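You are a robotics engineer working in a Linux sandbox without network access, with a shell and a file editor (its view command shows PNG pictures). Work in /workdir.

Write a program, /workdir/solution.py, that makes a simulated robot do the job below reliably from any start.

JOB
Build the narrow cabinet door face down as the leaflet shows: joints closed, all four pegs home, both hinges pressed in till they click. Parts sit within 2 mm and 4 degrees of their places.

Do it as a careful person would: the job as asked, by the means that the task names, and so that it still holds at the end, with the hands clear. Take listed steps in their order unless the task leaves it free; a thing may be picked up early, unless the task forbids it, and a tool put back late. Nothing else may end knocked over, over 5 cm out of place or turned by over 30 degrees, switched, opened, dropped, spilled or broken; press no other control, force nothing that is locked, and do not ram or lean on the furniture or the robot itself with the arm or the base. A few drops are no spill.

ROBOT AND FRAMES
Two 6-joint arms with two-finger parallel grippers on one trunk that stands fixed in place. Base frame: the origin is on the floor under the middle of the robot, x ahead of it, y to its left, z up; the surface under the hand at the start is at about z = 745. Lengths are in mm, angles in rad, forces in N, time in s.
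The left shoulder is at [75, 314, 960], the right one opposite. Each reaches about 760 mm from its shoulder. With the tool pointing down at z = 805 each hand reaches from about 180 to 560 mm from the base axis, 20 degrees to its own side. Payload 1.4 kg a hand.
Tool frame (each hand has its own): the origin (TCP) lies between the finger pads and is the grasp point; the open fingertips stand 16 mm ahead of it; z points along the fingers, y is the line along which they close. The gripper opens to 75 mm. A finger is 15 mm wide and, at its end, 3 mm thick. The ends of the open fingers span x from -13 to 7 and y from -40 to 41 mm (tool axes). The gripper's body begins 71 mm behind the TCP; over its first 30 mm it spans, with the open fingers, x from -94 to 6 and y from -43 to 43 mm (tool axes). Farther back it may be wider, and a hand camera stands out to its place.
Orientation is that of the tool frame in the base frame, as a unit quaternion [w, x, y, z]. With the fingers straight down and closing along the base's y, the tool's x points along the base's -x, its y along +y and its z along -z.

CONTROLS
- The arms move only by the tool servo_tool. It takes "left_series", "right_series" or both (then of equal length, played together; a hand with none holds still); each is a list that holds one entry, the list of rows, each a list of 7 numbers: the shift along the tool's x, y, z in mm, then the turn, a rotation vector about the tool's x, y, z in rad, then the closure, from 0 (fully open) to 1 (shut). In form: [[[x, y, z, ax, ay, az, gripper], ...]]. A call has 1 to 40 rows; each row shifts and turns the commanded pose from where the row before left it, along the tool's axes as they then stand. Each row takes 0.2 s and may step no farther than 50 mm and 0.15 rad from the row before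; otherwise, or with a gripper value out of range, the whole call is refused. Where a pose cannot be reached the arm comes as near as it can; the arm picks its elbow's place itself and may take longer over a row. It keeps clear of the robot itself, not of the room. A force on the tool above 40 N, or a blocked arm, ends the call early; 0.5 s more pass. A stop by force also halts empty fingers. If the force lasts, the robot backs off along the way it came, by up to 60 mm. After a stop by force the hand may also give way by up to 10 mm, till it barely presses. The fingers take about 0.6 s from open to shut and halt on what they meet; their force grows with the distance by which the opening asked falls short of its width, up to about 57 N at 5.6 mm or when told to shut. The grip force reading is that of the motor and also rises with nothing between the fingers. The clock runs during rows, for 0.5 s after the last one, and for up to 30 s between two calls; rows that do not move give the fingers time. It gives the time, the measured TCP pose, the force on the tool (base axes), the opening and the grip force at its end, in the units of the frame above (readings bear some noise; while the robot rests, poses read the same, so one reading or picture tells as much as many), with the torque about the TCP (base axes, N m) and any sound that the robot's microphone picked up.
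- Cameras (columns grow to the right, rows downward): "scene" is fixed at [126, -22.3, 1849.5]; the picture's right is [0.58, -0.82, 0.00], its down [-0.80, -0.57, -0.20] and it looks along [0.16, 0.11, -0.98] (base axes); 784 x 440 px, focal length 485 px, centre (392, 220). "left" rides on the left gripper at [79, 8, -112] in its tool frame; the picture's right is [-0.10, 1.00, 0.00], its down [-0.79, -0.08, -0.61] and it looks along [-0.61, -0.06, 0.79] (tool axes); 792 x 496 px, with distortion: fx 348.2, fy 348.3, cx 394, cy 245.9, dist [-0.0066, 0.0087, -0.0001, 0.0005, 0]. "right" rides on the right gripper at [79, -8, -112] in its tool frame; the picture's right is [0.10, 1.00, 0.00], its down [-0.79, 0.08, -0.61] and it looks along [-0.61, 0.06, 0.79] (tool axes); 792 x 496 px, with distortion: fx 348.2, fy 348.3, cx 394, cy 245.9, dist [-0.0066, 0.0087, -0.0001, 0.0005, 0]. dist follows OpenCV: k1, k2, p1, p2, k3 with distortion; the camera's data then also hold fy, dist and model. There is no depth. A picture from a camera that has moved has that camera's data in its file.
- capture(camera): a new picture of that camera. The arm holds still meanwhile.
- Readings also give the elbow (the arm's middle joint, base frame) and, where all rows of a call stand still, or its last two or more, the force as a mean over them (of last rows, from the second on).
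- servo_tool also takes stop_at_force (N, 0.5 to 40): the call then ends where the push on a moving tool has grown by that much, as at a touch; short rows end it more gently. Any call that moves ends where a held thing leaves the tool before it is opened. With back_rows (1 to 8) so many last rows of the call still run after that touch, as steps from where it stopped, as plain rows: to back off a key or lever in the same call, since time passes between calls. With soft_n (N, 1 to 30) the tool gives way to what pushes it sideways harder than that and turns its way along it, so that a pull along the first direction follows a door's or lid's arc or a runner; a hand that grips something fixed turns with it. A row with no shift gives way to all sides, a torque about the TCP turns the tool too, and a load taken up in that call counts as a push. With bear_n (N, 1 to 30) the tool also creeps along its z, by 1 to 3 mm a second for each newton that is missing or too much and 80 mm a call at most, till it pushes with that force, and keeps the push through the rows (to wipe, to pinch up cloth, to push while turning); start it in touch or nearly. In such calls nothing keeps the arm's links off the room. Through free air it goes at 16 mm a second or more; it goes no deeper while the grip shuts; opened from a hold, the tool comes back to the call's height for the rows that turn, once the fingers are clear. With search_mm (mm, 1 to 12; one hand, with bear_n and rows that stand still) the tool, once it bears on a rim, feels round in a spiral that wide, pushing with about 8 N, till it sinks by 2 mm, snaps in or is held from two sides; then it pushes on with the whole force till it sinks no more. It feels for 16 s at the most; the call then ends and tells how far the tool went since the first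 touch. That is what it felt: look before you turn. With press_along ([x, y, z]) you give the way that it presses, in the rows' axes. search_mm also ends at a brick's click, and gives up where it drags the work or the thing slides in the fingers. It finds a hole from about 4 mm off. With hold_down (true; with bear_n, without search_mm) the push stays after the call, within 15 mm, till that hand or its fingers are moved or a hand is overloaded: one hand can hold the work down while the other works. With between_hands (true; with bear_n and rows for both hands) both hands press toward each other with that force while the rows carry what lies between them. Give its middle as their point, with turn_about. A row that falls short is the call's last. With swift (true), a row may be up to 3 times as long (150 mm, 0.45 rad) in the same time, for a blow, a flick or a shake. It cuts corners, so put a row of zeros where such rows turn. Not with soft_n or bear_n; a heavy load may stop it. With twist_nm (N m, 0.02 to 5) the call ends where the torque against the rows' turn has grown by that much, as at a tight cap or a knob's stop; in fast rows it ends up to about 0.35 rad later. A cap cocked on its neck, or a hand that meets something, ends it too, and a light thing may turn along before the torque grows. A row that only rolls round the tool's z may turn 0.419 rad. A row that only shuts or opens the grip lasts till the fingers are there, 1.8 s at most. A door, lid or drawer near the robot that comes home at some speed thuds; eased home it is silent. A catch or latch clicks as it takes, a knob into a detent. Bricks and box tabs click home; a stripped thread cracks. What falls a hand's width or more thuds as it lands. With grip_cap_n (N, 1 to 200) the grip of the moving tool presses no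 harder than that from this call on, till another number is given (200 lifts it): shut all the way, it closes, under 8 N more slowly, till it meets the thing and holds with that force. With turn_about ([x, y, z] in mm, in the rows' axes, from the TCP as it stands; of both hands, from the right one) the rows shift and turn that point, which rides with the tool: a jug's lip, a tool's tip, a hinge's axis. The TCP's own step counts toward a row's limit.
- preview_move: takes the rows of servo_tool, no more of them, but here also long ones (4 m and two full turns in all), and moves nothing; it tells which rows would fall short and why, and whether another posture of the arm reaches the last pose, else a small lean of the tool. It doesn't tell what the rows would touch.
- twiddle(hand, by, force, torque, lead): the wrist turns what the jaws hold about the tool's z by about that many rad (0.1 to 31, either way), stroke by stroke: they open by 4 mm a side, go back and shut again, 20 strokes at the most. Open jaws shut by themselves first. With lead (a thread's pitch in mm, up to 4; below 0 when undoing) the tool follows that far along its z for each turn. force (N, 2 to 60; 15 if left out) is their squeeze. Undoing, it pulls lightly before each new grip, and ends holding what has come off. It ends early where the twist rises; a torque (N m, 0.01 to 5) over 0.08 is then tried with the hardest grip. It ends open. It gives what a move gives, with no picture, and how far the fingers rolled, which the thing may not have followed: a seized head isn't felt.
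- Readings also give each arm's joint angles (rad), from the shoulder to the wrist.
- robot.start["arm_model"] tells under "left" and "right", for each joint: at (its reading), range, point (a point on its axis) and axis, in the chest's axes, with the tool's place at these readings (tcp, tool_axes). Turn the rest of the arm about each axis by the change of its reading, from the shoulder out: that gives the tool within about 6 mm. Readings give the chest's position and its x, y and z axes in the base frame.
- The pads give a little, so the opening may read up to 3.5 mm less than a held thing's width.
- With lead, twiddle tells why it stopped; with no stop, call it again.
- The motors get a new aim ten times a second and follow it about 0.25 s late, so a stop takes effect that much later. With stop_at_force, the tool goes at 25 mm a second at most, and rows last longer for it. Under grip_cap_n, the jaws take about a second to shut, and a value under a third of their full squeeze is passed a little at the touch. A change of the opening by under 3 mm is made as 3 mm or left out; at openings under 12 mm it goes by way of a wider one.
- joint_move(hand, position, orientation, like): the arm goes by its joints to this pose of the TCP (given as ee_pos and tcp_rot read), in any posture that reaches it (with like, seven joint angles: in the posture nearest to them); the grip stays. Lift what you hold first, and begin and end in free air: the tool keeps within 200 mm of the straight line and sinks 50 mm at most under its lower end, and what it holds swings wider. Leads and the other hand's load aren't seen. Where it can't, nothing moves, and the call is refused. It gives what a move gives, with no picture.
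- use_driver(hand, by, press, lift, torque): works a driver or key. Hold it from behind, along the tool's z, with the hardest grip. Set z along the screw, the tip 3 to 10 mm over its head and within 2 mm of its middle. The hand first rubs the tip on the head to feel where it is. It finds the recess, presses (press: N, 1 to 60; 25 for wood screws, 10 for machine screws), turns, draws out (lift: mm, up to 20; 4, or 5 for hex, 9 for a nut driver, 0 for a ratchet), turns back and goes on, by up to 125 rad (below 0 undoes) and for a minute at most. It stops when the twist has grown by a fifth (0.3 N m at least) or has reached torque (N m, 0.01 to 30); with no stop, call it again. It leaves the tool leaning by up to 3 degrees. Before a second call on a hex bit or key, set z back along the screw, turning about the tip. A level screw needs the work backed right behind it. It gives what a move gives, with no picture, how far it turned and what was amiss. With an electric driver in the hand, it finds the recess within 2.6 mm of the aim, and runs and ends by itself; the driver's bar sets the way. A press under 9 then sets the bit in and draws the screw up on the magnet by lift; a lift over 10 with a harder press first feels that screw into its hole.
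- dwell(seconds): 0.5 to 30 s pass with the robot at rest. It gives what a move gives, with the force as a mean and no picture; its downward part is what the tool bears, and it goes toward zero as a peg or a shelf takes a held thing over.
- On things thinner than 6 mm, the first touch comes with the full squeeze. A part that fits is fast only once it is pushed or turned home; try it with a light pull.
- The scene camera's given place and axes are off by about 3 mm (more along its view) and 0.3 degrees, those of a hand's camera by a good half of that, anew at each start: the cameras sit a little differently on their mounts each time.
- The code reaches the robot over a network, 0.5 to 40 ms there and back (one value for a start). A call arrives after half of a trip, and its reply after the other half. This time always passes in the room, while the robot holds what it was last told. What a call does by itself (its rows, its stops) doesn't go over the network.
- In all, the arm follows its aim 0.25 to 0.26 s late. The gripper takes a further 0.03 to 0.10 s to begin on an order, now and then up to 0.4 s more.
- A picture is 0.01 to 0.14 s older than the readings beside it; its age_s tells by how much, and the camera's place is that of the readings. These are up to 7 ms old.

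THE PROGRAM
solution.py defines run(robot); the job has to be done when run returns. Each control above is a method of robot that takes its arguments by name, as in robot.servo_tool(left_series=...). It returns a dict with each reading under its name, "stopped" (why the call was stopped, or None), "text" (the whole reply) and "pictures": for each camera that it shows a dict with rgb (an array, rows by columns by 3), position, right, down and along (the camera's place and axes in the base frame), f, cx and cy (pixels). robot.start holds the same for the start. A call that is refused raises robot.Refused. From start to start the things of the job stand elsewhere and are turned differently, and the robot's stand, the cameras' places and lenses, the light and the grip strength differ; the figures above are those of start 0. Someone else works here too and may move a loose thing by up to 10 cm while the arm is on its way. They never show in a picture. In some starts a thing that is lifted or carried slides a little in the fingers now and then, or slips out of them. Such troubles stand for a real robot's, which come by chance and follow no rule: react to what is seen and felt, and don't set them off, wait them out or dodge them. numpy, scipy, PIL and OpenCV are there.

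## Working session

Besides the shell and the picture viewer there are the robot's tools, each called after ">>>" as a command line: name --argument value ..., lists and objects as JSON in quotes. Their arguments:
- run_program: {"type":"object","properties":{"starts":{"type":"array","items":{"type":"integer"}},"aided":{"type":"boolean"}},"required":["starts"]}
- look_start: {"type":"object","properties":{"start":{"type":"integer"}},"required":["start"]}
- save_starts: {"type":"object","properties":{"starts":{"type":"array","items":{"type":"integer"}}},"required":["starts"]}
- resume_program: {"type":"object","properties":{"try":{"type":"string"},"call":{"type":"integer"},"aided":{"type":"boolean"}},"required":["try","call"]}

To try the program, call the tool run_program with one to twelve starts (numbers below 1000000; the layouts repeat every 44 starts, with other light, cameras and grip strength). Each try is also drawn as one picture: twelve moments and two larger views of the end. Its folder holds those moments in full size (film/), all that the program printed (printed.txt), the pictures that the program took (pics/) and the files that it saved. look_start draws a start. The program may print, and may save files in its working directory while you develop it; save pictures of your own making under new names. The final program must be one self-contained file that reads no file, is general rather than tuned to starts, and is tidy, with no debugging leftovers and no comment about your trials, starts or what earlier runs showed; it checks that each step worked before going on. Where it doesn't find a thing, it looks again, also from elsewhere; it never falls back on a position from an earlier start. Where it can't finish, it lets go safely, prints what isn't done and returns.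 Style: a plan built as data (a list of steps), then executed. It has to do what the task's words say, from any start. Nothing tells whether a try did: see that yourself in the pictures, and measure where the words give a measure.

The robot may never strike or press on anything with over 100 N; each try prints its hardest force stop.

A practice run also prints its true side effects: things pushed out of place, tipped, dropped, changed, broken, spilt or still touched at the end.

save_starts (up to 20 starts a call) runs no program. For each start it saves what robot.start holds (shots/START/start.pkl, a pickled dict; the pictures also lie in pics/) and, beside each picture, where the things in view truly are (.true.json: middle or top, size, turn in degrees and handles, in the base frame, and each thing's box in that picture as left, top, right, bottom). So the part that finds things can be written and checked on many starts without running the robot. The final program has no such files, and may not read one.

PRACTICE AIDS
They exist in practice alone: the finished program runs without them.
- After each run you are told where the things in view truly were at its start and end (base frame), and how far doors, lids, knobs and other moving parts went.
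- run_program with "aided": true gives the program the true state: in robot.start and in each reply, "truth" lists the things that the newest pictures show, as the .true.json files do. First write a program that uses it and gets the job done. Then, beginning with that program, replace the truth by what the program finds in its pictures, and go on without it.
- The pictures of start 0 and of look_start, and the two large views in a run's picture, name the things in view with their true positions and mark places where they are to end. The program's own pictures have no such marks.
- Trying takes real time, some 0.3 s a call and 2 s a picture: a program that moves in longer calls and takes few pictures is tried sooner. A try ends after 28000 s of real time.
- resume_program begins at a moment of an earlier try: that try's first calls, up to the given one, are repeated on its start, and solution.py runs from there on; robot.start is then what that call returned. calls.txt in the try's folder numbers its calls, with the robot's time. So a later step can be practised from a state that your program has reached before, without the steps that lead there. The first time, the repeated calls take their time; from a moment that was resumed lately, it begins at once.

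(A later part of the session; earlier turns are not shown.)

```bash
cd /workdir; cat src/p7*.py src/p8*.py
```

```text
from p6_shop import *
# ---------------------------------------------------------------- the parts and how they are gripped

PEG_LYING = pose(ry(np.pi / 2), (0, 0, 3.75))


class Grip:
    """A tool pose in a part's frame, with the part's width between the fingers; slant is how level the camera's sight of it is."""

    def __init__(self, yaw, pitch, centre, depth, width, cost, frame=np.eye(4)):
        R = rz(yaw) @ ry(pitch) @ DOWN
        self.T = frame @ pose(R, np.array(centre) + R @ (depth * FINGER_AXIS - FINGERTIP))
        self.width, self.cost, self.slant = width, cost, np.linalg.norm(unit(apply(self.T, (79, 0, -112)))[:2])


def flat_grips(yaw, width, height, shifts, most=40, clear=3.0, cost=0.0, frame=np.eye(4)):
    """Grips from above, leaning by most degrees at most, on a part that lies on the board, with the fingertips just clear of that."""
    grips = []
    for flip, pitch, shift in itertools.product((0, np.pi), np.arange(-most, most + 1, 10) * DEG, shifts):
        depth = (height - clear - 6.5 * abs(np.sin(pitch))) / -(ry(pitch) @ DOWN @ FINGER_AXIS)[2]
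        grips.append(Grip(yaw + flip, pitch, rz(yaw) @ (shift, 0, height), depth, width, cost + (pitch / 0.6) ** 2 + (shift / 30) ** 2, frame))
    return grips


def hinge_grips():
    """Grips on the hinge's arm, and across its cup for where the arm cannot be got at."""
    holds = ((58, 11), (58, 5), (66, 4), (50, 5), (42, 6.5), (34, 5), (47, 1.5))
    grips = [Grip(flip, pitch * DEG, (1, 0, height), depth, 16, (11 - depth) / 10 + (depth < 4))
             for flip in (0, np.pi) for pitch in range(-150, 151, 10) for height, depth in holds]
    grips += [Grip(flip, pitch * DEG, (0, 0, 3), 3, 35, 5) for flip in (0, np.pi) for pitch in range(-130, 131, 10)]
    return [grip for grip in grips if clearance(hand_body(grip.width + 4), grip.T, HINGE, np.eye(4)) > 1.0]


def peg_grips():
    """Grips on the peg's upper end, some so slanting that they take it lying; and plain ones to lay it elsewhere."""
    holds = [(pitch, 31, 7 - abs(pitch) / 25, (pitch / 35) ** 2) for pitch in range(-50, 51, 10)]
    holds += [(side * pitch, 29, depth, 4) for side in (1, -1) for pitch, depth in ((45, -2.2), (52, -1.2), (60, -0.3))]
    grips = [Grip(yaw * DEG, pitch * DEG, (0, 0, height), depth, 8, cost) for yaw in range(0, 360, 15) for pitch, height, depth, cost in holds]
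    middle = inv(PEG_LYING) @ at(x=18)
    grips += flat_grips(0, 8, 4, (0, -12, 12), 30, 2.2, 1, middle)
    return grips + [grip for yaw in (78, 90, 102) for grip in flat_grips(yaw * DEG, 36, 4, (-5, 0, 5), 10, 2.2, 5 + (yaw != 90), middle)]


def door_parts():
    def around(span, step):
        return np.arange(0, span, step) * DEG

    level = np.eye(4)
    stile = flat_grips(np.pi / 2, 52, 10, (0, -20, 20, -40, 40))
    rail = flat_grips(0, 52, 10, (0,)) + [Grip(yaw, pitch * DEG, (0, 0, 19), 4.5 - abs(pitch) / 12, 48, 6)
                                          for yaw in (np.pi / 2, -np.pi / 2) for pitch in (-20, 0, 20)]
    rail += flat_grips(0, 34, 9.5, (-41, 41), 30, cost=8)
    hinge, hinge_rests = hinge_grips(), [(level, around(360, 30)), (FLANGE_DOWN, around(360, 15))]
    peg, peg_rests = peg_grips(), [(level, [0]), (PEG_LYING, around(180, 15) + np.pi / 2)]
    parts = [Thing('bored stile', BORED_STILE, 0.5, 1.5, [(level, around(360, 4))], 2, stile),
             Thing('plain stile', PLAIN_STILE, 0.4, 1.6, [(level, around(360, 4))], 2, stile),
             Thing('panel', PANEL, 0.5, 0.6, [(level, around(360, 5))], 1, flat_grips(np.pi / 2, 59, 9, (0, -20, 20)))]
    parts += [Thing('rail', RAIL, 0.47, 0.3, [(level, around(180, 12))], 2, rail) for _ in range(2)]
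    parts += [Thing('hinge', HINGE, 0.3, 0.6, hinge_rests, 1, hinge, [(FLANGE_UP, around(360, 15))]) for _ in range(2)]
    return parts + [Thing('peg', PEG, 0.45, 0.0, peg_rests, 1, peg) for _ in range(4)]
from p7_parts import *
# ---------------------------------------------------------------- picking up, carrying and setting down

SNUG, ROOMY, WIDE = 9, 15, 22
GRASPED = variances(0.7, 0.7, 0.3, 0.004, 0.004, 0.008)
PINCHED = variances(1, 1, 0, 0, 0, 0.015)
SET_DOWN = variances(2, 2, 0.1, 0.001, 0.001, 0.03)
SPARE_SPOTS = list(itertools.product((-90, -130, -170, -210), range(-300, 301, 60)))


class Hands(Shop):
    """Chooses grips and arms, and moves things from place to place, by way of spare spots where one grip won't do."""

    # ---- choosing

    def rough_costs(self, thing, places, finesse=1.0):
        """For each place, arm and grip: how awkward that is for the joints; a stretched arm is unsteady."""
        tools = np.array(places)[:, None] @ np.array([grip.T for grip in thing.grips])
        lowest = (tools[..., 2, :3] @ hand_body(0).corners.T).min(-1) + tools[..., 2, 3]
        floor = np.array([min(BOARD_Z, apply(T, thing.shape.corners)[:, 2].min()) for T in places])
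        costs = []
        for arm in self.arms:
            q = np.array([self.chart.rough_joints(arm.hand, at(z=z) @ tools) for z in (0, 45)])
            room = np.nan_to_num(np.minimum(q - np.maximum(JOINT_LOW, (-9, -9, 0.45, -9, -9, -9)), JOINT_HIGH - q), nan=-1).min(0)
            cost = 2 * np.exp(-room / 0.15).sum(-1) + 10 * finesse * np.exp(-room[..., 2] / 0.2) + [grip.cost for grip in thing.grips]
            costs.append(np.where((room.min(-1) > 0.09) & (lowest > floor[:, None] + 0.5), cost, np.inf))
        return np.concatenate(costs, 1)

    def leeway(self, thing, T, grip, spare=SNUG):
        """How near the open hand comes to other things on its way down to this grip."""
        body, tool = hand_body(min(75, grip.width + spare)), T @ grip.T
        if self.room(body, tool, [(self.bench.T, GROUND)], 2) < 0.5:
            return 0.0
        others = self.clutter(thing)
        return min(self.room(body, raised(tool, z), others, 12) for z in (0, 15, 35))

    def spare_places(self, thing):
        """Where the thing may be let go on the board, each with the place in which it then comes to rest."""
        places, rests = [], thing.rests + [fall for fall in thing.falls if fall[0] is thing.rest_like(thing.T)]
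        for (rest, _), (x, y), yaw in itertools.product(rests, SPARE_SPOTS, np.arange(0, 360, 30) * DEG):
            if thing.shape is PEG and (tilt_of(thing.T) < 1 or np.cos(yaw) > -0.4 if tilt_of(rest) else yaw):
                continue
            T = at(yaw=yaw) @ rest
            T[:2, 3] += (x, y) - apply(T, thing.shape.middle)[:2]
            if self.on_board(thing, self.bench.T @ T, 4):
                places.append((T, T))
                if thing.shape is HINGE and not tilt_of(rest):
                    places.append((T @ at(x=-16) @ pose(ry(-15 * DEG)) @ at(x=16), T))
        return places

    def is_free(self, thing, T, room=12):
        in_the_open = apply(T, thing.shape.corners)[:, 0].min() > ROBOT.high[0] + 11
        return in_the_open and self.room(thing.shape, T, self.clutter(thing), room) >= room

    def choose(self, thing, goals, most):
        """The cost and the first move of the easiest way to any goal: arm, grip, and the goal or else a spare place.

        A goal is a list of places that the thing has to pass in one grip. A flat part that is to be fitted
        had better be laid level first.
        """
        spare, count = self.spare_places(thing), len(thing.grips)
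        drops = [self.bench.T @ drop for drop, _ in spare]
        rests = [self.bench.T @ rest for _, rest in spare]
        tables = {'start': ([[thing.T]], self.rough_costs(thing, [thing.T])),
                  'goal': ([[place.T for place in goal] for goal in goals],
                           np.array([self.rough_costs(thing, [place.T for place in goal], 2).max(0) for goal in goals])),
                  'drop': ([[T] for T in drops], self.rough_costs(thing, drops)),
                  'rest': ([[T] for T in rests], self.rough_costs(thing, rests))}
        start, goal, drop, rest = (costs for _, costs in tables.values())
        drop += self.brink([apply(T, thing.shape.middle) for T in drops])[:, None] * (1 if thing.shape.bright else 2)
        goal += np.tile([0 if thing.shape.bright else 3 * grip.slant ** 6 + 8 * max(0, 0.45 - grip.slant) for grip in thing.grips], 2)
        for grip in thing.snags:
            start += np.tile([4 * np.exp(-np.linalg.norm(gap(grip.T, other.T) * (1, 1, 1, 30, 30, 30)) / 8) for other in thing.grips], 2)
        checked = set()
        for _ in range(1500):
            held, links = [start[0]], []
            for _ in range(most):
                down = held[-1] + drop
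                up = down.min(1)[:, None] + 4 + rest
                held.append(up.min(0))
                links.append((up.argmin(0), down.argmin(1)))
            totals = np.array(held)[:, None] + goal
            totals[0] += 20 * (thing.shape.bright and tilt_of(thing.T) > 0.03 and len(goals[0]) > 1)
            hops, g, k = np.unravel_index(totals.argmin(), totals.shape)
            if np.isinf(totals.min()):
                break
            way = [('goal', g, k)]
            for spots, grips in links[:hops][::-1]:
                way += [('rest', spots[k], k), ('drop', spots[k], grips[spots[k]])]
                k = grips[spots[k]]
            way.append(('start', 0, k))
            fresh = [entry for entry in way if entry not in checked]
            if not fresh:
                target = goals[g] if not hops else [Place(self.bench, T) for T in spare[way[-2][1]]]
                return totals.min(), self.arms[k // count], thing.grips[k % count], target, not hops
            for table, row, k in fresh:
                checked.add((table, row, k))
                places, costs = tables[table]
                if table == 'drop' and not self.is_free(thing, places[row][0]):
                    costs[row] = np.inf
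                    continue
                room = min(self.leeway(thing, T, thing.grips[k % count]) for T in places[row])
                cost = 8 * np.exp((1 - room) / 2.5) if room >= 1 else np.inf
                for twin in (k % count, k % count + count):
                    costs[row, twin] += cost
                    checked.add((table, row, twin))
        return np.inf, None, None, None, False

    # ---- handling

    def lift_for(self, thing, tool):
        """How far the hand has to rise for its fingertips to be over the thing."""
        return apply(thing.T, thing.shape.corners)[:, 2].max() - apply(tool, FINGERTIP)[2]

    def reach(self, arm, T):
        q = arm.joints(T, 0.02)
        if q is None:
            raise OutOfReach('the %s arm cannot reach that far' % arm.hand)
        self.travel(arm, q)

    def take(self, arm, thing, grip):
        spare = max((WIDE, ROOMY, SNUG), key=lambda spare: min(spare / 2, self.leeway(thing, thing.T, grip, spare)))
        lift = self.lift_for(thing, thing.T @ grip.T)
        thing.snags.append(grip)
        self.open(arm, grip.width + spare)
        self.reach(arm, raised(thing.T @ grip.T, lift + 22))
        for height in (lift + 5, 0):
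            seen = thing in self.look(arm, thing).seen or thing.seat
            self.make_sure(thing, seen and np.linalg.norm(arm.miss(thing.T @ grip.T)[3:]) < 0.5, 'is not where it was')
            arm.straight(raised(thing.T @ grip.T, height))
        arm.settle(thing.T @ grip.T, (1.2, 1.2, 1.0, 0.015, 0.015, 0.015), FINGERTIP, tries=5)
        self.make_sure(thing, np.linalg.norm(arm.miss(thing.T @ grip.T, FINGERTIP)[:3]) < 3.5, 'is not reached by the fingers')
        if thing.shape is PEG and tilt_of(thing.T) > 1:
            arm.stoop(2.5 - arm.miss(thing.T @ grip.T, FINGERTIP)[2], FINGERTIP)
        arm.grip(0)
        self.chart.loosen(thing, PINCHED)
        self.make_sure(thing, -5 < arm.opening - grip.width < 2.5, 'is not between the fingers')
        seen = thing in self.look(arm, thing).seen or thing.shape is PEG
        note('took', thing.name, arm.hand, seen, arm.opening, arm.miss(thing.T @ grip.T, FINGERTIP) * (1, 1, 1, 57, 57, 57))
        self.make_sure(thing, seen and np.linalg.norm(arm.miss(thing.T @ grip.T, FINGERTIP) * (1, 1, 1, 5, 5, 5)) < 5.3, 'has dodged the fingers')
        arm.load, arm.hold, arm.width = thing, inv(arm.tool) @ thing.T, arm.opening
        if thing.shape is PEG:
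            arm.hold = nudge(inv(grip.T), gap(inv(grip.T), arm.hold) * (1, 0, 1, 0, 1, 0))
        thing.T, thing.seat, thing.slack = thing.T, None, GRASPED * (1 if thing.shape.bright else 4)
        thing.sure, arm.pinch = True, apply(inv(arm.hold), FINGERTIP)
        if not thing.joined:
            self.pick_up(arm)
        thing.snags.clear()

    def pick_up(self, arm):
        """Lifts the load, first drawing it out from under the robot's own shelf if it reaches that far."""
        start = arm.tool
        under = ROBOT.high[0] + 5 - apply(arm.load.T, arm.load.shape.corners)[:, 0].min()
        if under > 4 and arm.joints(at(x=under, z=12) @ start, 0.02) is not None:
            arm.straight(raised(start, 11), free=False)
            start = at(x=under) @ start
            arm.straight(raised(start, 13), free=False)
        arm.straight(raised(start, 24))
        self.check_load(arm)

    @staticmethod
    def make_sure(thing, holds, trouble):
        if not holds:
            thing.lose()
            raise Setback('the %s %s' % (thing.name, trouble))

    def open(self, arm, opening):
        if abs(arm.opening - min(opening, 75)) > 3:
            arm.grip(opening)

    def check_load(self, arm):
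        """Looks at the load, which has to be in the hand still and, unless it is a peg, plain to see and not far slid."""
        view, thing = self.look(arm), arm.load
        slid = np.linalg.norm(apply(inv(arm.hold), FINGERTIP) - arm.pinch) > 11 and thing.shape is HINGE and not thing.joined
        if not arm.holds or slid or thing.shape is not PEG and thing not in view.seen:
            raise Setback('the %s is not safe in the hand' % thing.name)

    def tool_for(self, arm, place):
        return place.T @ inv(arm.hold)

    def steer(self, arm, place, point, tolerance, way=UP, **how):
        """Brings a point of the load to its place, and looks again until the pictures agree."""
        for _ in range(3):
            arm.settle(self.tool_for(arm, place), tolerance, apply(arm.hold, point), way, **how)
            self.check_load(arm)
            if abs(arm.astray(self.tool_for(arm, place), tolerance, apply(arm.hold, point), way)[0]).max() < 1.3:
                return True
        return False

    def lower(self, arm, place, height=20):
        """Carries the load over its place and down to just above it."""
        self.reach(arm, self.tool_for(arm, place.moved(z=height)))
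        self.check_load(arm)
        arm.straight(self.tool_for(arm, place.moved(z=3)))

    def let_go(self, arm, spare, rest=None, spread=SET_DOWN):
        """Opens the hand and lifts it clear; rest is where the load will settle. Returns whether it is seen there."""
        thing, T = arm.load, arm.tool @ arm.hold
        if rest:
            self.chart.tie(thing, rest.base, spread, rest.offset)
        elif thing.shape.bright:
            self.chart.put(thing, at(*T[:2, 3], BOARD_Z, yaw_of(T)), spread)
        else:
            self.chart.put(thing, T, variances(1, 1, 2, 0.02, 0.02, 0.02))
        arm.load = None
        arm.unburden()
        arm.grip(arm.opening + spare + 2)
        arm.straight(raised(arm.tool, self.lift_for(thing, arm.tool) + 15), free=False)
        arm.resync()
        return self.watch(arm, thing)

    def touch_down(self, arm, drop, rest):
        arm.straight(self.tool_for(arm, drop.moved(z=3)))
        arm.settle(self.tool_for(arm, drop.moved(z=2)), (2, 2, 1, 0.015, 0.015, 0.03), arm.hold[:3, 3])
        arm.straight(self.tool_for(arm, drop.moved(z=-0.5)), free=False)
        return self.let_go(arm, SNUG, rest)

    def set_down(self, arm, drop, rest):
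        thing = arm.load
        self.reach(arm, self.tool_for(arm, drop.moved(z=20)))
        self.check_load(arm)
        if not self.touch_down(arm, drop, rest):
            thing.lose()
            self.make_sure(thing, self.confirm(thing), 'did not stay where it was put')

    def fetch(self, things, goals):
        """Gets the handiest of some things into a hand that can take it along a goal; returns the arm and that goal."""
        for _ in range(6):
            ways = [(*self.choose(thing, goals, 0 if thing.joined else 3), thing) for thing in things]
            cost, arm, grip, target, final, thing = min(ways, key=lambda way: way[0])
            thing.known = thing.joined or np.isfinite(cost)
            self.make_sure(thing, np.isfinite(cost), 'lies where no grip takes it to its place')
            note('fetch', thing.name, arm.hand, cost, final, self.in_door(thing.T)[:3, 3], tilt_of(thing.T) / DEG, 'grip', grip.T[:3, 3], grip.T[:3, 2])
            self.take(arm, thing, grip)
            if final:
                return arm, target
            self.set_down(arm, *target)
            things = [thing]
        raise Setback('the %s keeps coming to lie wrong' % thing.name)

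    def move_aside(self, thing, zones):
        """Sets the thing down on a spare spot or near where it lies, outside the first of some zones that allows it."""
        here = inv(self.bench.T) @ thing.T
        shifts = itertools.product(range(-120, 121, 20), repeat=2)
        rests = [at(*here[:2, 3] + shift, 0, yaw_of(here)) @ thing.rests[-int(tilt_of(here) > 1)][0] for shift in shifts]
        rests = [T for T in rests if self.on_board(thing, self.bench.T @ T, 4)]
        rests += [rest for drop, rest in self.spare_places(thing) if drop is rest]
        for zone, room in itertools.product(zones, (25, 10)):
            goals = [[Place(self.bench, T)] for T in rests
                     if clearance(thing.shape, T, zone, np.eye(4), 12) >= 12 and self.is_free(thing, self.bench.T @ T, room)]
            if goals and self.choose(thing, goals, 1)[0] < 40:
                arm, (rest,) = self.fetch([thing], goals)
                return self.set_down(arm, rest, rest)
        raise Setback('there is no room to put the %s aside' % thing.name)

    def unload(self, arm):
        """Leaves what the hand holds in its joint, or else on the nearest free spot, level if the hand can do that."""
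        thing = arm.load
        if thing.joined:
            return self.let_go(arm, 5)
        self.rise(arm, apply(thing.T, thing.shape.corners)[:, 2].min(), 24)
        here = inv(self.bench.T) @ thing.T
        rest = thing.rest_like(here)
        heading = np.arctan2(here[1, 2], here[0, 2]) if thing.shape is PEG and tilt_of(rest) else yaw_of(here)
        spots = sorted([tuple(here[:2, 3])] + SPARE_SPOTS, key=lambda spot: np.linalg.norm(spot - here[:2, 3]))
        for R, (x, y), turn in itertools.product((rz(heading) @ rest[:3, :3], here[:3, :3]), spots, (0, -0.6, 0.6)):
            place = Place(self.bench, pose(rz(turn) @ R, (x, y, -(thing.shape.corners @ R[2]).min())))
            tool = self.tool_for(arm, place)
            if self.on_board(thing, place.T, 15) and self.is_free(thing, place.T) and all(
                    arm.joints(raised(tool, z)) is not None for z in (0, 45)) and self.room(
                    hand_body(arm.opening + SNUG), tool, self.obstacles(), 1) > -1:
                self.reach(arm, raised(tool, 20))
                self.look(arm)
                return self.touch_down(arm, place, place)
        self.shove(arm, raised(arm.tool, -150), -UP, 2, arm.hold[:3, 3], 6.0)
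        arm.ease(-UP)
        self.let_go(arm, SNUG)
        thing.lose()

    @staticmethod
    def rise(arm, z, height):
        """Lifts the hand straight up till what is now at z is height over the board, or as far as the arm reaches."""
        for share in (1, 0.6, 0.3):
            above = raised(arm.tool, share * max(0, BOARD_Z + height - z))
            if arm.joints(above, 0.015) is not None:
                return arm.straight(above, free=False)

    def fallen(self, thing):
        """Takes a thing that has left the hand to lie right below."""
        T = at(yaw=yaw_of(thing.T)) if thing.shape.bright else pose(thing.T[:3, :3])
        T[:2, 3] = thing.T[:2, 3]
        self.chart.put(thing, raised(T, self.floor(thing, T) - apply(T, thing.shape.corners)[:, 2].min()), SET_DOWN)

    def free_hands(self, height):
        """After a setback: sets down what is held, notes what was lost, and lifts the hands to a height."""
        for arm in self.arms:
            if arm.hand in self.parked:
                continue
            arm.follow([arm.q + arm.give], free=False)
            arm.unburden()
            if arm.load:
                arm.load.lose()
            if arm.holds:
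                self.unload(arm)
            elif arm.load and not arm.load.joined:
                self.fallen(arm.load)
            arm.load = None
            if arm.opening < 74 and arm.closure > 0.95:
                arm.grip(arm.opening + SNUG)
            self.rise(arm, apply(arm.tool, FINGERTIP)[2], height)
            arm.resync()

    # ---- pushing

    def shove(self, arm, tool, way, most, point, step=3.0, enough=0.4, haste=1.0, play=1.3):
        """Moves along way toward the pose tool, pressing harder while it sticks; returns how far it stays short.

        Where it strays by more than play it first goes back into line, and presses sideways if that did not help.
        """
        force, aside, strayed, waits = 0.0, np.zeros(3), np.zeros(3), 0
        with contextlib.suppress(Blocked):
            for _ in range(60):
                miss = arm.miss(tool, point)[:3]
                short = miss @ way
                across = (miss - short * way) * (1, 1, 0.4 if arm.load else 1)
                note('shove', short, force, (arm.miss(tool, point) * (1, 1, 1, 1000, 1000, 1000)).round(1), aside, arm.force)
                if short < enough or force > most or np.linalg.norm(arm.force) > most + 11:
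                    break
                astray = np.linalg.norm(across) > play * (1 + 0.2 * waits) and np.linalg.norm(aside) < 1.5
                if astray and across @ strayed > 0.5 * strayed @ strayed:
                    aside = aside + 0.15 * across
                elif across @ aside < np.linalg.norm(aside):
                    aside = aside * 0.5 * (across @ aside > 0)
                strayed, waits = across * astray, (waits + 1) * astray
                ahead = 0 if astray else min(step, short + 0.5)
                arm.straight(at(*way * (ahead - short)) @ tool, force=way * force + aside, point=point, free=False, pace=8.0)
                gained = short - arm.miss(tool, point)[:3] @ way
                if not astray:
                    force += haste * (0.35 * force + 1 if gained < 0.3 * ahead else -0.4 * force if gained > 1.3 * ahead else 0)
        return arm.miss(tool, point)[:3] @ way

    @staticmethod
    def push_postures(height):
        """Tool poses against an edge of some height, with opening and cost: spread fingers head on, or shut ones side on."""
        postures = [(ry(pitch * DEG) @ DOWN, 70, abs(pitch + 32) / 57) for pitch in range(-40, -14, 5)]
        postures += [(ry(pitch * DEG) @ rz(yaw * DEG) @ DOWN, 0, 1.5 + abs(pitch + 22) / 57) for pitch in (-10, -20, -30) for yaw in (90, -90)]
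        for R, opening, cost in postures:
            fingers = Body(hand_body(opening).solids[:2], 1.0).points @ R.T
            lift = 4.5 - fingers[:, 2].min()
            yield pose(R, (-fingers[fingers[:, 2] + lift < height, 0].max(), 0, lift)), opening, cost

    def push(self, edge, height, distance, most, haste=1.0):
        """Pushes a part's edge by distance along its x; returns how far the fingers went beyond where the edge was."""
        options = []
        for (offset, opening, cost), arm in itertools.product(self.push_postures(height), self.arms):
            tools = [edge.T @ at(x=x, z=z) @ offset for x, z in ((-5, 30), (-5, 0), (distance, 0))]
            joints = [arm.joints(T, 0.1) for T in tools]
            room = min(self.room(hand_body(opening), T, self.clutter(), 10) for T in tools[:2])
            if all(q is not None for q in joints) and room > 1.5:
                options.append((cost - room / 20 + 4 * np.exp(-(joints[2][2] - 0.5) / 0.3), arm, offset, opening))
        if not options:
            raise Setback('no room to push')
        _, arm, offset, opening = min(options, key=lambda option: option[0])
        note('push', arm.hand, opening, offset[:3, 2], offset[:3, 3])
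        self.open(arm, opening)
        self.reach(arm, edge.T @ at(x=-5, z=30) @ offset)
        self.look(arm)
        arm.straight(edge.T @ at(x=-5) @ offset)
        arm.settle(edge.T @ at(x=-5) @ offset, (1.5, 1.5, 1, 0.02, 0.02, 0.012), FINGERTIP)
        way = edge.T[:3, 0]
        short = self.shove(arm, edge.T @ at(x=distance) @ offset, way, most, FINGERTIP, 4.0, haste=haste, play=2.2)
        arm.ease(way, 3)
        arm.straight(at(*(-5 * way + 30 * UP)) @ arm.tool, free=False)
        arm.resync()
        return distance - short
```

```bash
cd /workdir; cat src/p9*.py
```

```text
from p8_hands import *
# ---------------------------------------------------------------- the job

DOOR_ZONE = Body([box((-185, 30), (-168, 168), (0, 80))], 10)
MOST_TRIES = 12
PANEL_PLAY = 2.0
PUSHED = variances(5, 2, 0.1, 0.001, 0.001, 0.02)
HOPS = ((0, 0), (-1.2, 0), (0, 0), (1.2, 0), (-0.5, 1.2), (-0.5, -1.2), (-2.5, 0), (0, 0))
IN_HOLE = variances(0.6, 0.6, 1, 0.02, 0.02, 0.001)


class Job(Hands):
    def __init__(self, robot):
        super().__init__(robot, door_parts())
        self.bored, self.plain, self.panel = self.things[:3]
        self.rails, self.hinges, self.pegs = self.things[3:5], self.things[5:7], self.things[7:]
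        self.views, self.passed, self.tries, self.left = [], set(), collections.Counter(), []
        self.stands, self.frame_y, self.panel_range = collections.deque(AROUND), None, np.array([-PANEL_PLAY, PANEL_PLAY])

    def on_bench(self, x, y, z=10.0):
        return apply(self.bench.T, (x, y, z))

    def first_look(self, arm):
        """Looks for the bored stile from high above, before anything is known of the arm's errors."""
        side = SIDE[arm.hand]
        guesses = [at(x, y, BOARD_Z, yaw) for x in (440, 500, 560, 620) for y in (-80, 50, 180) for yaw in (-0.08, 0, 0.08)]
        for x, y, z, pitch in ((370, 40 + 90 * side, 940, -25), (340, 40 + 30 * side, 980, -12), (420, 40 + 150 * side, 970, -32)):
            self.travel(arm, inverse(arm.hand, pose(ry(pitch * DEG) @ DOWN, (x, y, z))))
            view = self.picture(arm)
            fit = locate(view, BORED_STILE, guesses, variances(60, 60, 40, 0.12, 0.12, 0.12), 90, (), 12)
            fit = refine(view, BORED_STILE, fit.T, fit.T, variances(60, 60, 40, 0.12, 0.12, 0.12), (), (12, 8, 5, 3, 2, 2))
            if fit.score < 0.65 or fit.shown < 0.5:
                continue
            if not self.bored.known:
                self.chart.put(self.bored, at(*fit.T[:2, 3], BOARD_Z, yaw_of(fit.T)), FLAT + variances(60, 60, 0, 0, 0, 0))
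                self.chart.tie(self.bench, self.bored, variances(1, 1, 0.05, 0.0003, 0.0003, 0.003))
                self.bored.known = self.bench.known = True
            self.chart.update(view, self.bored, fit)
            self.measure(view, self.bench)
            return
        raise Setback('the bored stile is not to be seen')

    def calibrate(self, hand):
        arm = self.arms[hand == 'left']
        side = SIDE[hand]
        self.first_look(arm)
        views = []
        for y, distance, toward in ((40, 300, (-0.5, -0.4, 0.8)), (100, 260, (-0.4, 0.5, 0.8)), (0, 240, (-0.8, 0.2, 0.55))):
            views.append(self.look_at(self.on_bench(0, y * side), distance, arms=[arm], toward=unit(np.array(toward) * (1, side, 1)), unlike=views))
        spots = {'left': ((-190, 120), (-190, 340), (0, 360)), 'right': ((-190, -130), (-190, -300), (-50, -290))}[hand]
        for x, y in spots:
            self.views.append(self.look_at(self.on_bench(x, y), 330, arms=[arm], toward=unit(np.array([-0.3, 0, 1.0]))))

    def survey(self):
        for hand in ('right', 'left'):
            self.calibrate(hand)
        for peg, (x, y) in zip(self.pegs, PEG_STORE):
            self.chart.tie(peg, self.bench, variances(1, 1, 0.3, 0.01, 0.01, 0.001), at(x, y))
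            peg.known, peg.missed, peg.sure = True, False, True
        for thing in [self.panel, self.plain] + self.rails + self.hinges:
            self.spot(self.views, thing)
        self.views = []

    def refresh(self):
        """Finds what has gone missing; nothing is fitted while a thing that was seen before lies nobody knows where."""
        for thing in self.things:
            if thing.missed and not thing.seat and not self.find(thing) and thing.sure:
                thing.missed = True
                self.tries[self.left[0]] += 3
                raise Setback('the %s is lost' % thing.name)

    def loose(self, things):
        """Those of the things that are still to be fitted; if none of them has been found, they are sought anew."""
        things = [thing for thing in things if not thing.joined]
        found = [thing for thing in things if thing.known] or [thing for thing in things[:1] if self.find(thing)]
        if not found:
            self.tries[self.left[0]] += 3
            raise Setback('the %s is not to be found' % things[0].name)
        return found

    def choice(self, things, seat, reach):
        """The one of several like things that has entered this joint, or else the loose ones."""
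        return [thing for thing in things if thing.joined and np.linalg.norm(self.off(thing, seat)[:2]) < reach] or self.loose(things)

    def in_door(self, T):
        return inv(self.bored.T) @ T

    def stir(self):
        """Allows for the door having been pushed, and its parts against each other."""
        parts = [self.bored] + [thing for thing in self.resting() if thing.joined and not thing.seat]
        self.chart.jolt(parts, STIRRED)
        for thing in parts:
            self.chart.loosen(thing, STIRRED / 9)

    def review(self, thing):
        """Looks at a thing from above after it was pushed."""
        thing.missed = thing not in self.inspect(thing, 200).seen

    def report(self):
        note('door', *['%s %s %.1f;' % (t.name[:3], self.in_door(t.T)[:3, 3].round(1), yaw_of(self.in_door(t.T)) / DEG) for t in self.things if t.joined and not t.seat], 'stile', (inv(self.bench.T) @ self.bored.T)[:3, 3].round(1))

    def make_room(self, xs, ys, *but):
        zone = Body([box(xs, ys, (0, 80))], 10)
        for thing in self.resting(self.bored, *but):
            if not thing.joined and clearance(thing.shape, thing.T, zone, self.bench.T, 1) < 0:
                self.move_aside(thing, (DOOR_ZONE, zone))

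    @staticmethod
    def off(thing, seat):
        """How far a thing lies from a seat, along the axes of the seat's base."""
        return gap(seat.offset, inv(seat.base.T) @ thing.T)

    def miss(self, things, seats, *tolerance):
        """How many tolerances the best placed of the things lies from the nearest of the seats."""
        return min([np.inf] + [abs(self.off(thing, seat) / tolerance).max() for thing in things if thing.known for seat in seats])

    # ---- the bored stile

    def bored_miss(self):
        if self.panel.seat:
            return 0.0
        return self.miss([self.bored], [Place(self.bench, at(x=2))], 7, 12, 3, 0.05, 0.05, 0.035)

    def lay_bored(self):
        self.make_room((-62, 30), (-168, 168))
        if self.miss(self.loose([self.bored]), [Place(self.bench, at(x=-12))], 18, 11, 3, 0.05, 0.05, 0.12) > 1:
            arm, (place,) = self.fetch([self.bored], [[Place(self.bench, at(x=-12))]])
            self.set_down(arm, place, place)
        x = (inv(self.bench.T) @ self.bored.T)[0, 3]
        self.push(Place(self.bench, at(x - 26)), 19, 8 - x, 5)
        self.chart.tie(self.bored, self.bench, PUSHED, at(x=5))
        self.review(self.bored)

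    # ---- the rails

    def rail_seat(self, side):
        return Place(self.bored, at(-50, 124 * side, 0, np.pi * (side < 0)))

    def rail_miss(self, side):
        return self.miss(self.rails, [self.rail_seat(side)], 1.6, 1.5, 2, 0.05, 0.05, 0.035)

    def fit_rail(self, side):
        seat = self.rail_seat(side)
        rail = min(self.choice(self.rails, seat, 60), key=lambda rail: np.linalg.norm(self.off(rail, seat)[:2]))
        before, tip = seat.moved(-32, -2 * side), (52 * side, 0, 9.5)
        if not rail.joined:
            self.make_room((-145, -26), (80 * side, 168 * side), rail)
        views = []
        while rail.facing < 1.2 and not rail.joined and len(views) < 4:
            side_on = rail.T[:3, 1] * (-1) ** len(views) * -np.sign(rail.T[0, 1] + 1e-9)
            views.append(self.inspect(rail, 170, side_on + UP, views))
        arm, _ = self.fetch([rail], [[seat] if rail.joined else [before, seat]])
        if not rail.joined:
            self.lower(arm, before)
            self.steer(arm, before.moved(z=1.2), tip, (1.5, 0.7, 0.7, 0.012, 0.012, 0.01))
        rail.joined, ahead = True, self.bored.T[:3, 0]
        for outward in (0.3, 0.9, -0.4, 1.6):
            if self.off(rail, seat)[0] < -18:
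                arm.straight(self.tool_for(arm, seat.moved(-25, self.off(rail, seat)[1])), 3.0, free=False, pace=4.0)
                self.stir()
                self.steer(arm, seat.moved(-25, outward * side), tip, (1.5, 0.5, 1.2, 0.015, 0.015, 0.012), free=False)
            self.shove(arm, self.tool_for(arm, seat.moved(7, outward * side)), ahead, 5, apply(arm.hold, tip))
            arm.ease(ahead)
            self.stir()
            self.check_load(arm)
            note('depth', self.off(rail, seat))
            if self.off(rail, seat)[0] > -3:
                break
        self.let_go(arm, WIDE)
        self.report()
        tell('rail', 'bored')

    # ---- the panel

    def panel_seats(self):
        return [Place(self.bored, at(-50, 0, 0, yaw)) for yaw in (0, np.pi)]

    def panel_miss(self):
        return self.miss([self.panel], self.panel_seats(), 2.2, 6, 2, 0.05, 0.05, 0.03)

    def enter_panel(self):
        self.make_room((-162, -26), (-112, 112), self.panel)
        goals = [[seat.moved(-60), seat.moved(-22)] for seat in self.panel_seats()]
        arm, (before, inside) = self.fetch([self.panel] if self.panel.joined else self.loose([self.panel]), goals)
        if self.panel.joined:
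            arm.straight(self.tool_for(arm, before.moved(z=0.5)), 4.0, free=False, pace=6.0)
        else:
            self.lower(arm, before)
        self.steer(arm, before.moved(z=1.2), (0, 0, 9), (1.5, 0.7, 0.7, 0.004, 0.012, 0.008))
        ahead = self.bored.T[:3, 0]
        arm.straight(self.tool_for(arm, before.moved(z=-0.5)), free=False)
        self.panel.joined = True
        self.shove(arm, self.tool_for(arm, inside.moved(z=-0.5)), ahead, 3, arm.hold[:3, 3], enough=2, play=2.2)
        arm.ease(ahead)
        self.stir()
        self.let_go(arm, 6)
        self.report()
        tell('rail', 'bored', 'panel')

    def lagging_end(self, thing):
        """The x of that end of a long part which is farther from the fence, and its side."""
        ends = apply(self.in_door(thing.T), np.outer((-0.83, 0.83), (0, thing.shape.high[1], 0)))
        x, y, _ = min(ends, key=lambda end: end[0])
        return x, np.sign(y)

    def has_entered(self, thing, x):
        return thing.joined and not thing.missed and self.lagging_end(thing)[0] > x

    def is_stuck(self):
        """Whether pushing has been tried so often that the part had better be drawn out and entered anew."""
        return self.tries[self.left[0]] % 4 == 0 and not any(peg.joined for peg in self.pegs)

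    def push_home(self, thing, x, beyond, most):
        """Pushes a part that has entered its joints on to x, and beyond that if the door gives way."""
        T, (half, _, height) = self.in_door(thing.T), thing.shape.high
        self.push(Place(self.bored, at(T[0, 3] - half, T[1, 3])), height, x - T[0, 3] + beyond, most)
        self.chart.tie(thing, self.bored, PUSHED, at(x, T[1, 3], 0, np.pi * (T[0, 0] < 0)))
        self.stir()
        self.review(thing)
        self.report()
        tell('rail', 'stile', 'panel')

    def fit_panel(self):
        if not self.has_entered(self.panel, -85) or self.is_stuck() and not self.plain.joined:
            self.enter_panel()
        if self.has_entered(self.panel, -85):
            self.push_home(self.panel, -50, 0.3, 4)

    # ---- the plain stile

    def plain_seat(self):
        return Place(self.bored, at(-100, 0, 0, np.pi))

    def plain_miss(self):
        return self.miss([self.plain], [self.plain_seat()], 1.4, 2, 2, 0.05, 0.05, 0.01)

    def tips(self):
        """The y of the rails' free tenons, the right one first."""
        return np.sort([apply(T, (-52 * np.sign(T[0, 0]), 0, 0))[1] for T in (self.in_door(rail.T) for rail in self.rails)])

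    def enter_plain(self):
        """Sets the plain stile on both tenons, or else leaves it loose in front of them.

        A tenon that lies too far outward butts on the stile's edge, one too far inward on the floor of its groove.
        """
        self.make_room((-182, -74), (-160, 160), self.plain)
        goal = [self.plain_seat().moved(x) for x in (-32, -22)]
        arm, _ = self.fetch([self.plain] if self.plain.joined else self.loose([self.plain]), [goal])
        if self.plain.joined:
            arm.straight(self.tool_for(arm, goal[0].moved(z=0.5)), 4.0, free=False, pace=6.0)
        else:
            self.lower(arm, goal[0])
        note('tips', self.tips())
        before, inside = (place.moved(y=self.tips().mean()) for place in goal)
        self.steer(arm, before.moved(z=1.2), (0, 0, 9), (1.5, 0.4, 0.7, 0.005, 0.012, 0.005))
        ahead = self.bored.T[:3, 0]
        self.plain.joined, aside, step = True, 0.0, 0.0
        for _ in range(6):
            arm.settle(self.tool_for(arm, before.moved(2, aside, 0.3)), (1.5, 0.4, 0.8, 0.006, 0.015, 0.006), arm.hold[:3, 3], free=False)
            self.shove(arm, self.tool_for(arm, inside.moved(6, aside, -0.6)), ahead, 4, arm.hold[:3, 3], enough=1)
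            arm.ease(ahead)
            self.stir()
            self.check_load(arm)
            self.report()
            x, side = self.lagging_end(self.plain)
            if x > -119.5:
                return self.let_go(arm, 5, before.moved(self.in_door(self.plain.T)[0, 3] + 132))
            way = side if x < -124.5 else -side
            step = -0.6 * step if way * step < 0 else 1.5 * way
            aside += step
            note('aside', x, side, aside)
        arm.straight(self.tool_for(arm, before.moved(-10, aside, 0.3)), 4.0, free=False, pace=6.0)
        self.plain.joined = False
        self.let_go(arm, 5)
        self.chart.loosen(self.plain, NUDGED)
        self.review(self.plain)

    def fit_plain(self):
        inner = self.rails + [self.panel]
        if not self.has_entered(self.plain, -119.5) or self.is_stuck():
            for thing in inner:
                if thing.seat:
                    self.chart.tie(thing, self.bored, STIRRED, thing.seat.offset)
                    thing.seat = None
            right, left = self.tips()
            if abs(left - right - 248) > (3.2, 1.5, 9)[self.tries[self.left[0]] % 3] and not self.plain.joined:
                self.fit_rail(1 if abs(left - 124) > abs(right + 124) else -1)
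            self.enter_plain()
        if self.has_entered(self.plain, -120.5):
            for thing in inner:
                seats = self.panel_seats() if thing is self.panel else [self.rail_seat(side) for side in (1, -1)]
                thing.seat = min(seats, key=lambda seat: np.linalg.norm(self.off(thing, seat)))
            self.push_home(self.plain, -100, 8, 12)

    # ---- pegs and hinges

    def find_hole(self, arm, seat, rim, twist, hops):
        """Sets the load's end into its hole, whose rim lies so high over the seat; tries around, most along the line of sight."""
        thing = arm.load
        note('hold', arm.hand, arm.hold[:3, 3], rotvec(arm.tool[:3, :3] @ DOWN) / DEG)
        self.lower(arm, seat.moved(z=rim + 1), 16)
        for far, aside in HOPS[:hops]:
            fall, sight = arm.fall(arm.hold[:3, 3]), unit((thing.T - arm.tool @ self.chart.mount[arm.hand])[:3, 3] * (1, 1, 0))
            hole = seat.moved(*(far * sight + aside * np.cross(UP, sight)) @ seat.base.T[:3, :3])
            over = hole.moved(*(rim * UP - 3 * fall) @ seat.base.T[:3, :3])
            self.steer(arm, over, (0, 0, 0), (0.35, 0.35, 1.2, 0.02, 0.02, twist), fall)
            note('over', self.off(thing, over), arm.hold[:3, 3], np.sqrt(np.diag(thing.slack))[:3])
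            arm.stoop(self.off(thing, seat)[2] - rim + 3, arm.hold[:3, 3])
            note('stooped', self.off(thing, seat), arm.force)
            self.shove(arm, self.tool_for(arm, hole.moved(z=rim - 7)), -UP, 4, arm.hold[:3, 3], 2.5)
            arm.ease(-UP)
            self.check_load(arm)
            note('touch', self.off(thing, seat), arm.hold[:3, 3])
            if self.off(thing, seat)[2] < rim - 3:
                thing.joined = True
                return
            arm.straight(raised(arm.tool, 3), free=False)
        raise Setback('the %s does not find its hole' % thing.name)

    def seated_miss(self, things, seat):
        return 0.0 if any(thing.seat and np.linalg.norm(self.off(thing, seat)[:3]) < 1 for thing in things) else np.inf

    def peg_seat(self, stile, side):
        return Place(self.bored, at(-12, 124 * side, 3)) if stile == 'bored' else Place(self.plain, at(-12, -124 * side, 3))

    def peg_miss(self, *hole):
        return self.seated_miss(self.pegs, self.peg_seat(*hole))

    def gauge_peg(self, peg, seat):
        """Looks how high a peg stands in its hole; one that is not there is lost."""
        views, places = [], [seat.moved(z=z) for z in range(0, 17, 2)]
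        for side in (0, 0.5, -0.5):
            views.append(self.look_at(apply(seat.T, (0, 0, 30)), 190, toward=unit(np.array([-0.7, side, 1])), unlike=views))
            fits = [refine(views[-1], PEG, place.T, place.T, IN_HOLE, self.screens(views[-1], peg), (3, 2)) for place in places]
            fit = max(fits, key=lambda fit: fit.merit)
            height = gap(seat.T, fit.T)[2]
            note('gauged', height, np.array([fit.merit for fit in fits]))
            tell('peg')
            if fit.merit > 0.72:
                peg.seat = seat.moved(z=height * (height > 1.5))
                return
        peg.T, peg.seat, peg.joined = peg.T, None, False
        self.make_sure(peg, False, 'is not in its hole')

    def press_peg(self, arm, seat):
        """Presses the held peg down its hole, drawing the stile toward the rail; returns how high it still stands."""
        for force in (7, 13, 19, 26):
            self.shove(arm, self.tool_for(arm, seat.moved(-0.8, 0, -3)), -UP, 4, arm.hold[:3, 3], 3.0)
            arm.press(force, arm.hold[:3, 3])
            arm.ease(-UP, 0)
            self.stir()
            self.check_load(arm)
            height = self.off(arm.load, seat)[2]
            note('pressed', force, self.off(arm.load, seat), arm.hold[:3, 3])
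            if height < 1.5 or height > 7 and force > 7:
                break
        return height

    def fit_peg(self, *hole):
        seat = self.peg_seat(*hole)
        pegs, askew = self.choice(self.pegs, seat, 10), self.off(self.plain, self.plain_seat())
        if pegs[0].joined or 124 * abs(askew[5]) - askew[0] > 0.9:
            self.push_home(self.plain, -100, 8, 12)
        if pegs[0].joined:
            self.gauge_peg(pegs[0], seat)
            if self.peg_miss(*hole) < 1:
                return
        low = 9 * all(tilt_of(peg.T) > 1 for peg in pegs)
        goals = [[Place(seat.base, seat.offset @ at(z=z, yaw=yaw * DEG)) for z in (20, low)] for yaw in range(0, 360, 360 if pegs[0].joined else 15)]
        arm, (over, _) = self.fetch(pegs, goals)
        peg, turned, height = arm.load, over.moved(z=-20), 8.0
        if not peg.joined:
            self.find_hole(arm, turned, 16, 0.05, 8)
        try:
            if not low or self.room(hand_body(arm.opening), self.tool_for(arm, turned), self.clutter(), 1) > 0:
                height = self.press_peg(arm, turned)
        finally:
            peg.seat = seat.moved(z=max(height, 2))
        self.let_go(arm, SNUG)
        self.gauge_peg(peg, seat)

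    def hinge_seat(self, side):
        return Place(self.bored, at(3.5, 62 * side, 8))

    def hinge_miss(self, side):
        return self.seated_miss(self.hinges, self.hinge_seat(side))

    def fit_hinge(self, side):
        seat = self.hinge_seat(side)
        arm, _ = self.fetch(self.choice(self.hinges, seat, 15), [[seat.moved(z=15), seat]])
        hinge, arm.heard = arm.load, ''
        if not hinge.joined:
            self.find_hole(arm, seat, 11, 0.012, 4)
        try:
            self.shove(arm, self.tool_for(arm, seat.moved(z=-2)), -UP, 4, arm.hold[:3, 3], 3.0)
            for force in (10, 16, 22, 27, 32, 37, 42):
                if not arm.clicked and -arm.force[2] < 34 and self.off(hinge, seat)[2] > -14:
                    arm.press(force, arm.hold[:3, 3])
                    note('press', force, self.off(hinge, seat), arm.force, arm.heard, arm.reply['stopped'])
        finally:
            hinge.seat = seat if arm.clicked else None
        arm.ease(-UP)
        self.stir()
        if not hinge.seat:
            self.check_load(arm)
            arm.straight(self.tool_for(arm, seat.moved(z=25)), 3.0, free=False, pace=6.0)
            hinge.joined = False
            raise Setback('the hinge does not click')
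        self.let_go(arm, SNUG)
        tell('hinge', 'stile')

    # ---- centring the panel, which the closed frame hides

    def centre_miss(self):
        return abs(self.panel_range).max() / 1.1

    def gauge_frame(self):
        """Measures the frame's y on the bench, always from one place. The panel stays on the board till a rail drags it."""
        self.stir()
        view = self.look_at(self.on_bench(-20, 195), 230, self.bored, arms=self.arms[1:], toward=unit(np.array(self.stands[0])))
        if self.bored not in view.seen or self.bench not in view.seen:
            self.stands.rotate(-1)
            self.frame_y, self.panel_range = None, np.array([-PANEL_PLAY, PANEL_PLAY])
            raise Setback('the door is not to be seen against the bench')
        y = apply(inv(self.bench.T) @ self.bored.T, (-50, 0, 0))[1]
        moved, self.frame_y = 0.0 if self.frame_y is None else y - self.frame_y, y
        self.panel_range = np.clip(self.panel_range - moved, -PANEL_PLAY, PANEL_PLAY)
        note('gauge', y, moved, self.panel_range, self.bench in view.seen)
        tell('stile', 'panel')
        return moved

    def centre_panel(self):
        """Slides the frame till the panel has to lie against one rail, then back by half of its play."""
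        self.gauge_frame()
        lost = {1: 0.0, -1: 0.0}
        for _ in range(5):
            if self.centre_miss() > 1:
                doubt = np.ptp(self.panel_range)
                shift = self.panel_range.mean() if doubt < 1.2 else np.copysign(doubt + 0.5, -self.frame_y)
                way = int(np.sign(shift))
                end = Place(self.bored, at(-50, -150 * way, 0, way * np.pi / 2))
                went = self.push(end, 19, abs(shift) + lost[way], 6, 0.15 if doubt < 1.2 else 0.5)
                self.bored.T, self.plain.T = (at(*end.T[:3, 0] * (went - lost[way])) @ T for T in (self.bored.T, self.plain.T))
                lost[way] = np.clip(went - way * self.gauge_frame(), -2, 3)
                note('slid', shift, went, lost)

    # ---- carrying out a plan

    def attempt(self, action, *args, recoveries=3):
        """Runs an action and returns whether it worked; after a setback, frees the hands."""
        try:
            action(*args)
            return True
        except Exception as trouble:
            print('Setback: %s' % trouble)
            note('SETBACK %s' % trouble, '' if isinstance(trouble, Setback) else 'CRASH ' + __import__('traceback').format_exc())
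            height = 160 if isinstance(trouble, OutOfReach) else 90
        if recoveries:
            self.attempt(self.free_hands, height, recoveries=recoveries - 1)
        return False

    def undone(self, plan):
        """The steps from the first one that is not done; one that has passed its check is allowed more slack."""
        for k, step in enumerate(plan):
            if step.miss(self, *step.args) > (3 if step in self.passed else 1):
                return plan[k:]
            if step not in self.passed: note('PASSED', step.name); checkpoint(step)
            self.passed.add(step)
        return []

    def advance(self, plan):
        self.tries[self.left[0]] += 1
        self.refresh()
        self.left = self.undone(plan)
        for step in self.left[:1]:
            if self.tries[step] < MOST_TRIES:
                note('STEP', step.name, self.tries[step], step.miss(self, *step.args))
                step.do(self, *step.args)

    def execute(self, plan):
        """Works at the first step that is not done, till all are done or one has failed too often; returns the rest."""
        self.left = plan
        if any(self.attempt(self.survey) for _ in range(3)):
            for _ in range(6 * len(plan)):
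                if self.left and self.tries[self.left[0]] < MOST_TRIES:
                    self.attempt(self.advance, plan)
        for arm in self.arms:
            any(self.attempt(self.park, arm) for _ in range(2))
        return self.left


Step = collections.namedtuple('Step', 'name miss do args')

PLAN = [Step('bored stile against the fence', Job.bored_miss, Job.lay_bored, ()),
        Step('left rail', Job.rail_miss, Job.fit_rail, (1,)),
        Step('right rail', Job.rail_miss, Job.fit_rail, (-1,)),
        Step('panel', Job.panel_miss, Job.fit_panel, ()),
        Step('plain stile', Job.plain_miss, Job.fit_plain, ()),
        Step('far left peg', Job.peg_miss, Job.fit_peg, ('bored', 1)),
        Step('far right peg', Job.peg_miss, Job.fit_peg, ('bored', -1)),
        Step('near right peg', Job.peg_miss, Job.fit_peg, ('plain', -1)),
        Step('near left peg', Job.peg_miss, Job.fit_peg, ('plain', 1)),
        Step('left hinge', Job.hinge_miss, Job.fit_hinge, (1,)),
        Step('right hinge', Job.hinge_miss, Job.fit_hinge, (-1,)),
        Step('panel centred', Job.centre_miss, Job.centre_panel, ())]


def run(robot):
    left = Job(robot).execute(PLAN)
    print('Not done: ' + ', '.join(step.name for step in left) if left else 'The door is built.')
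```

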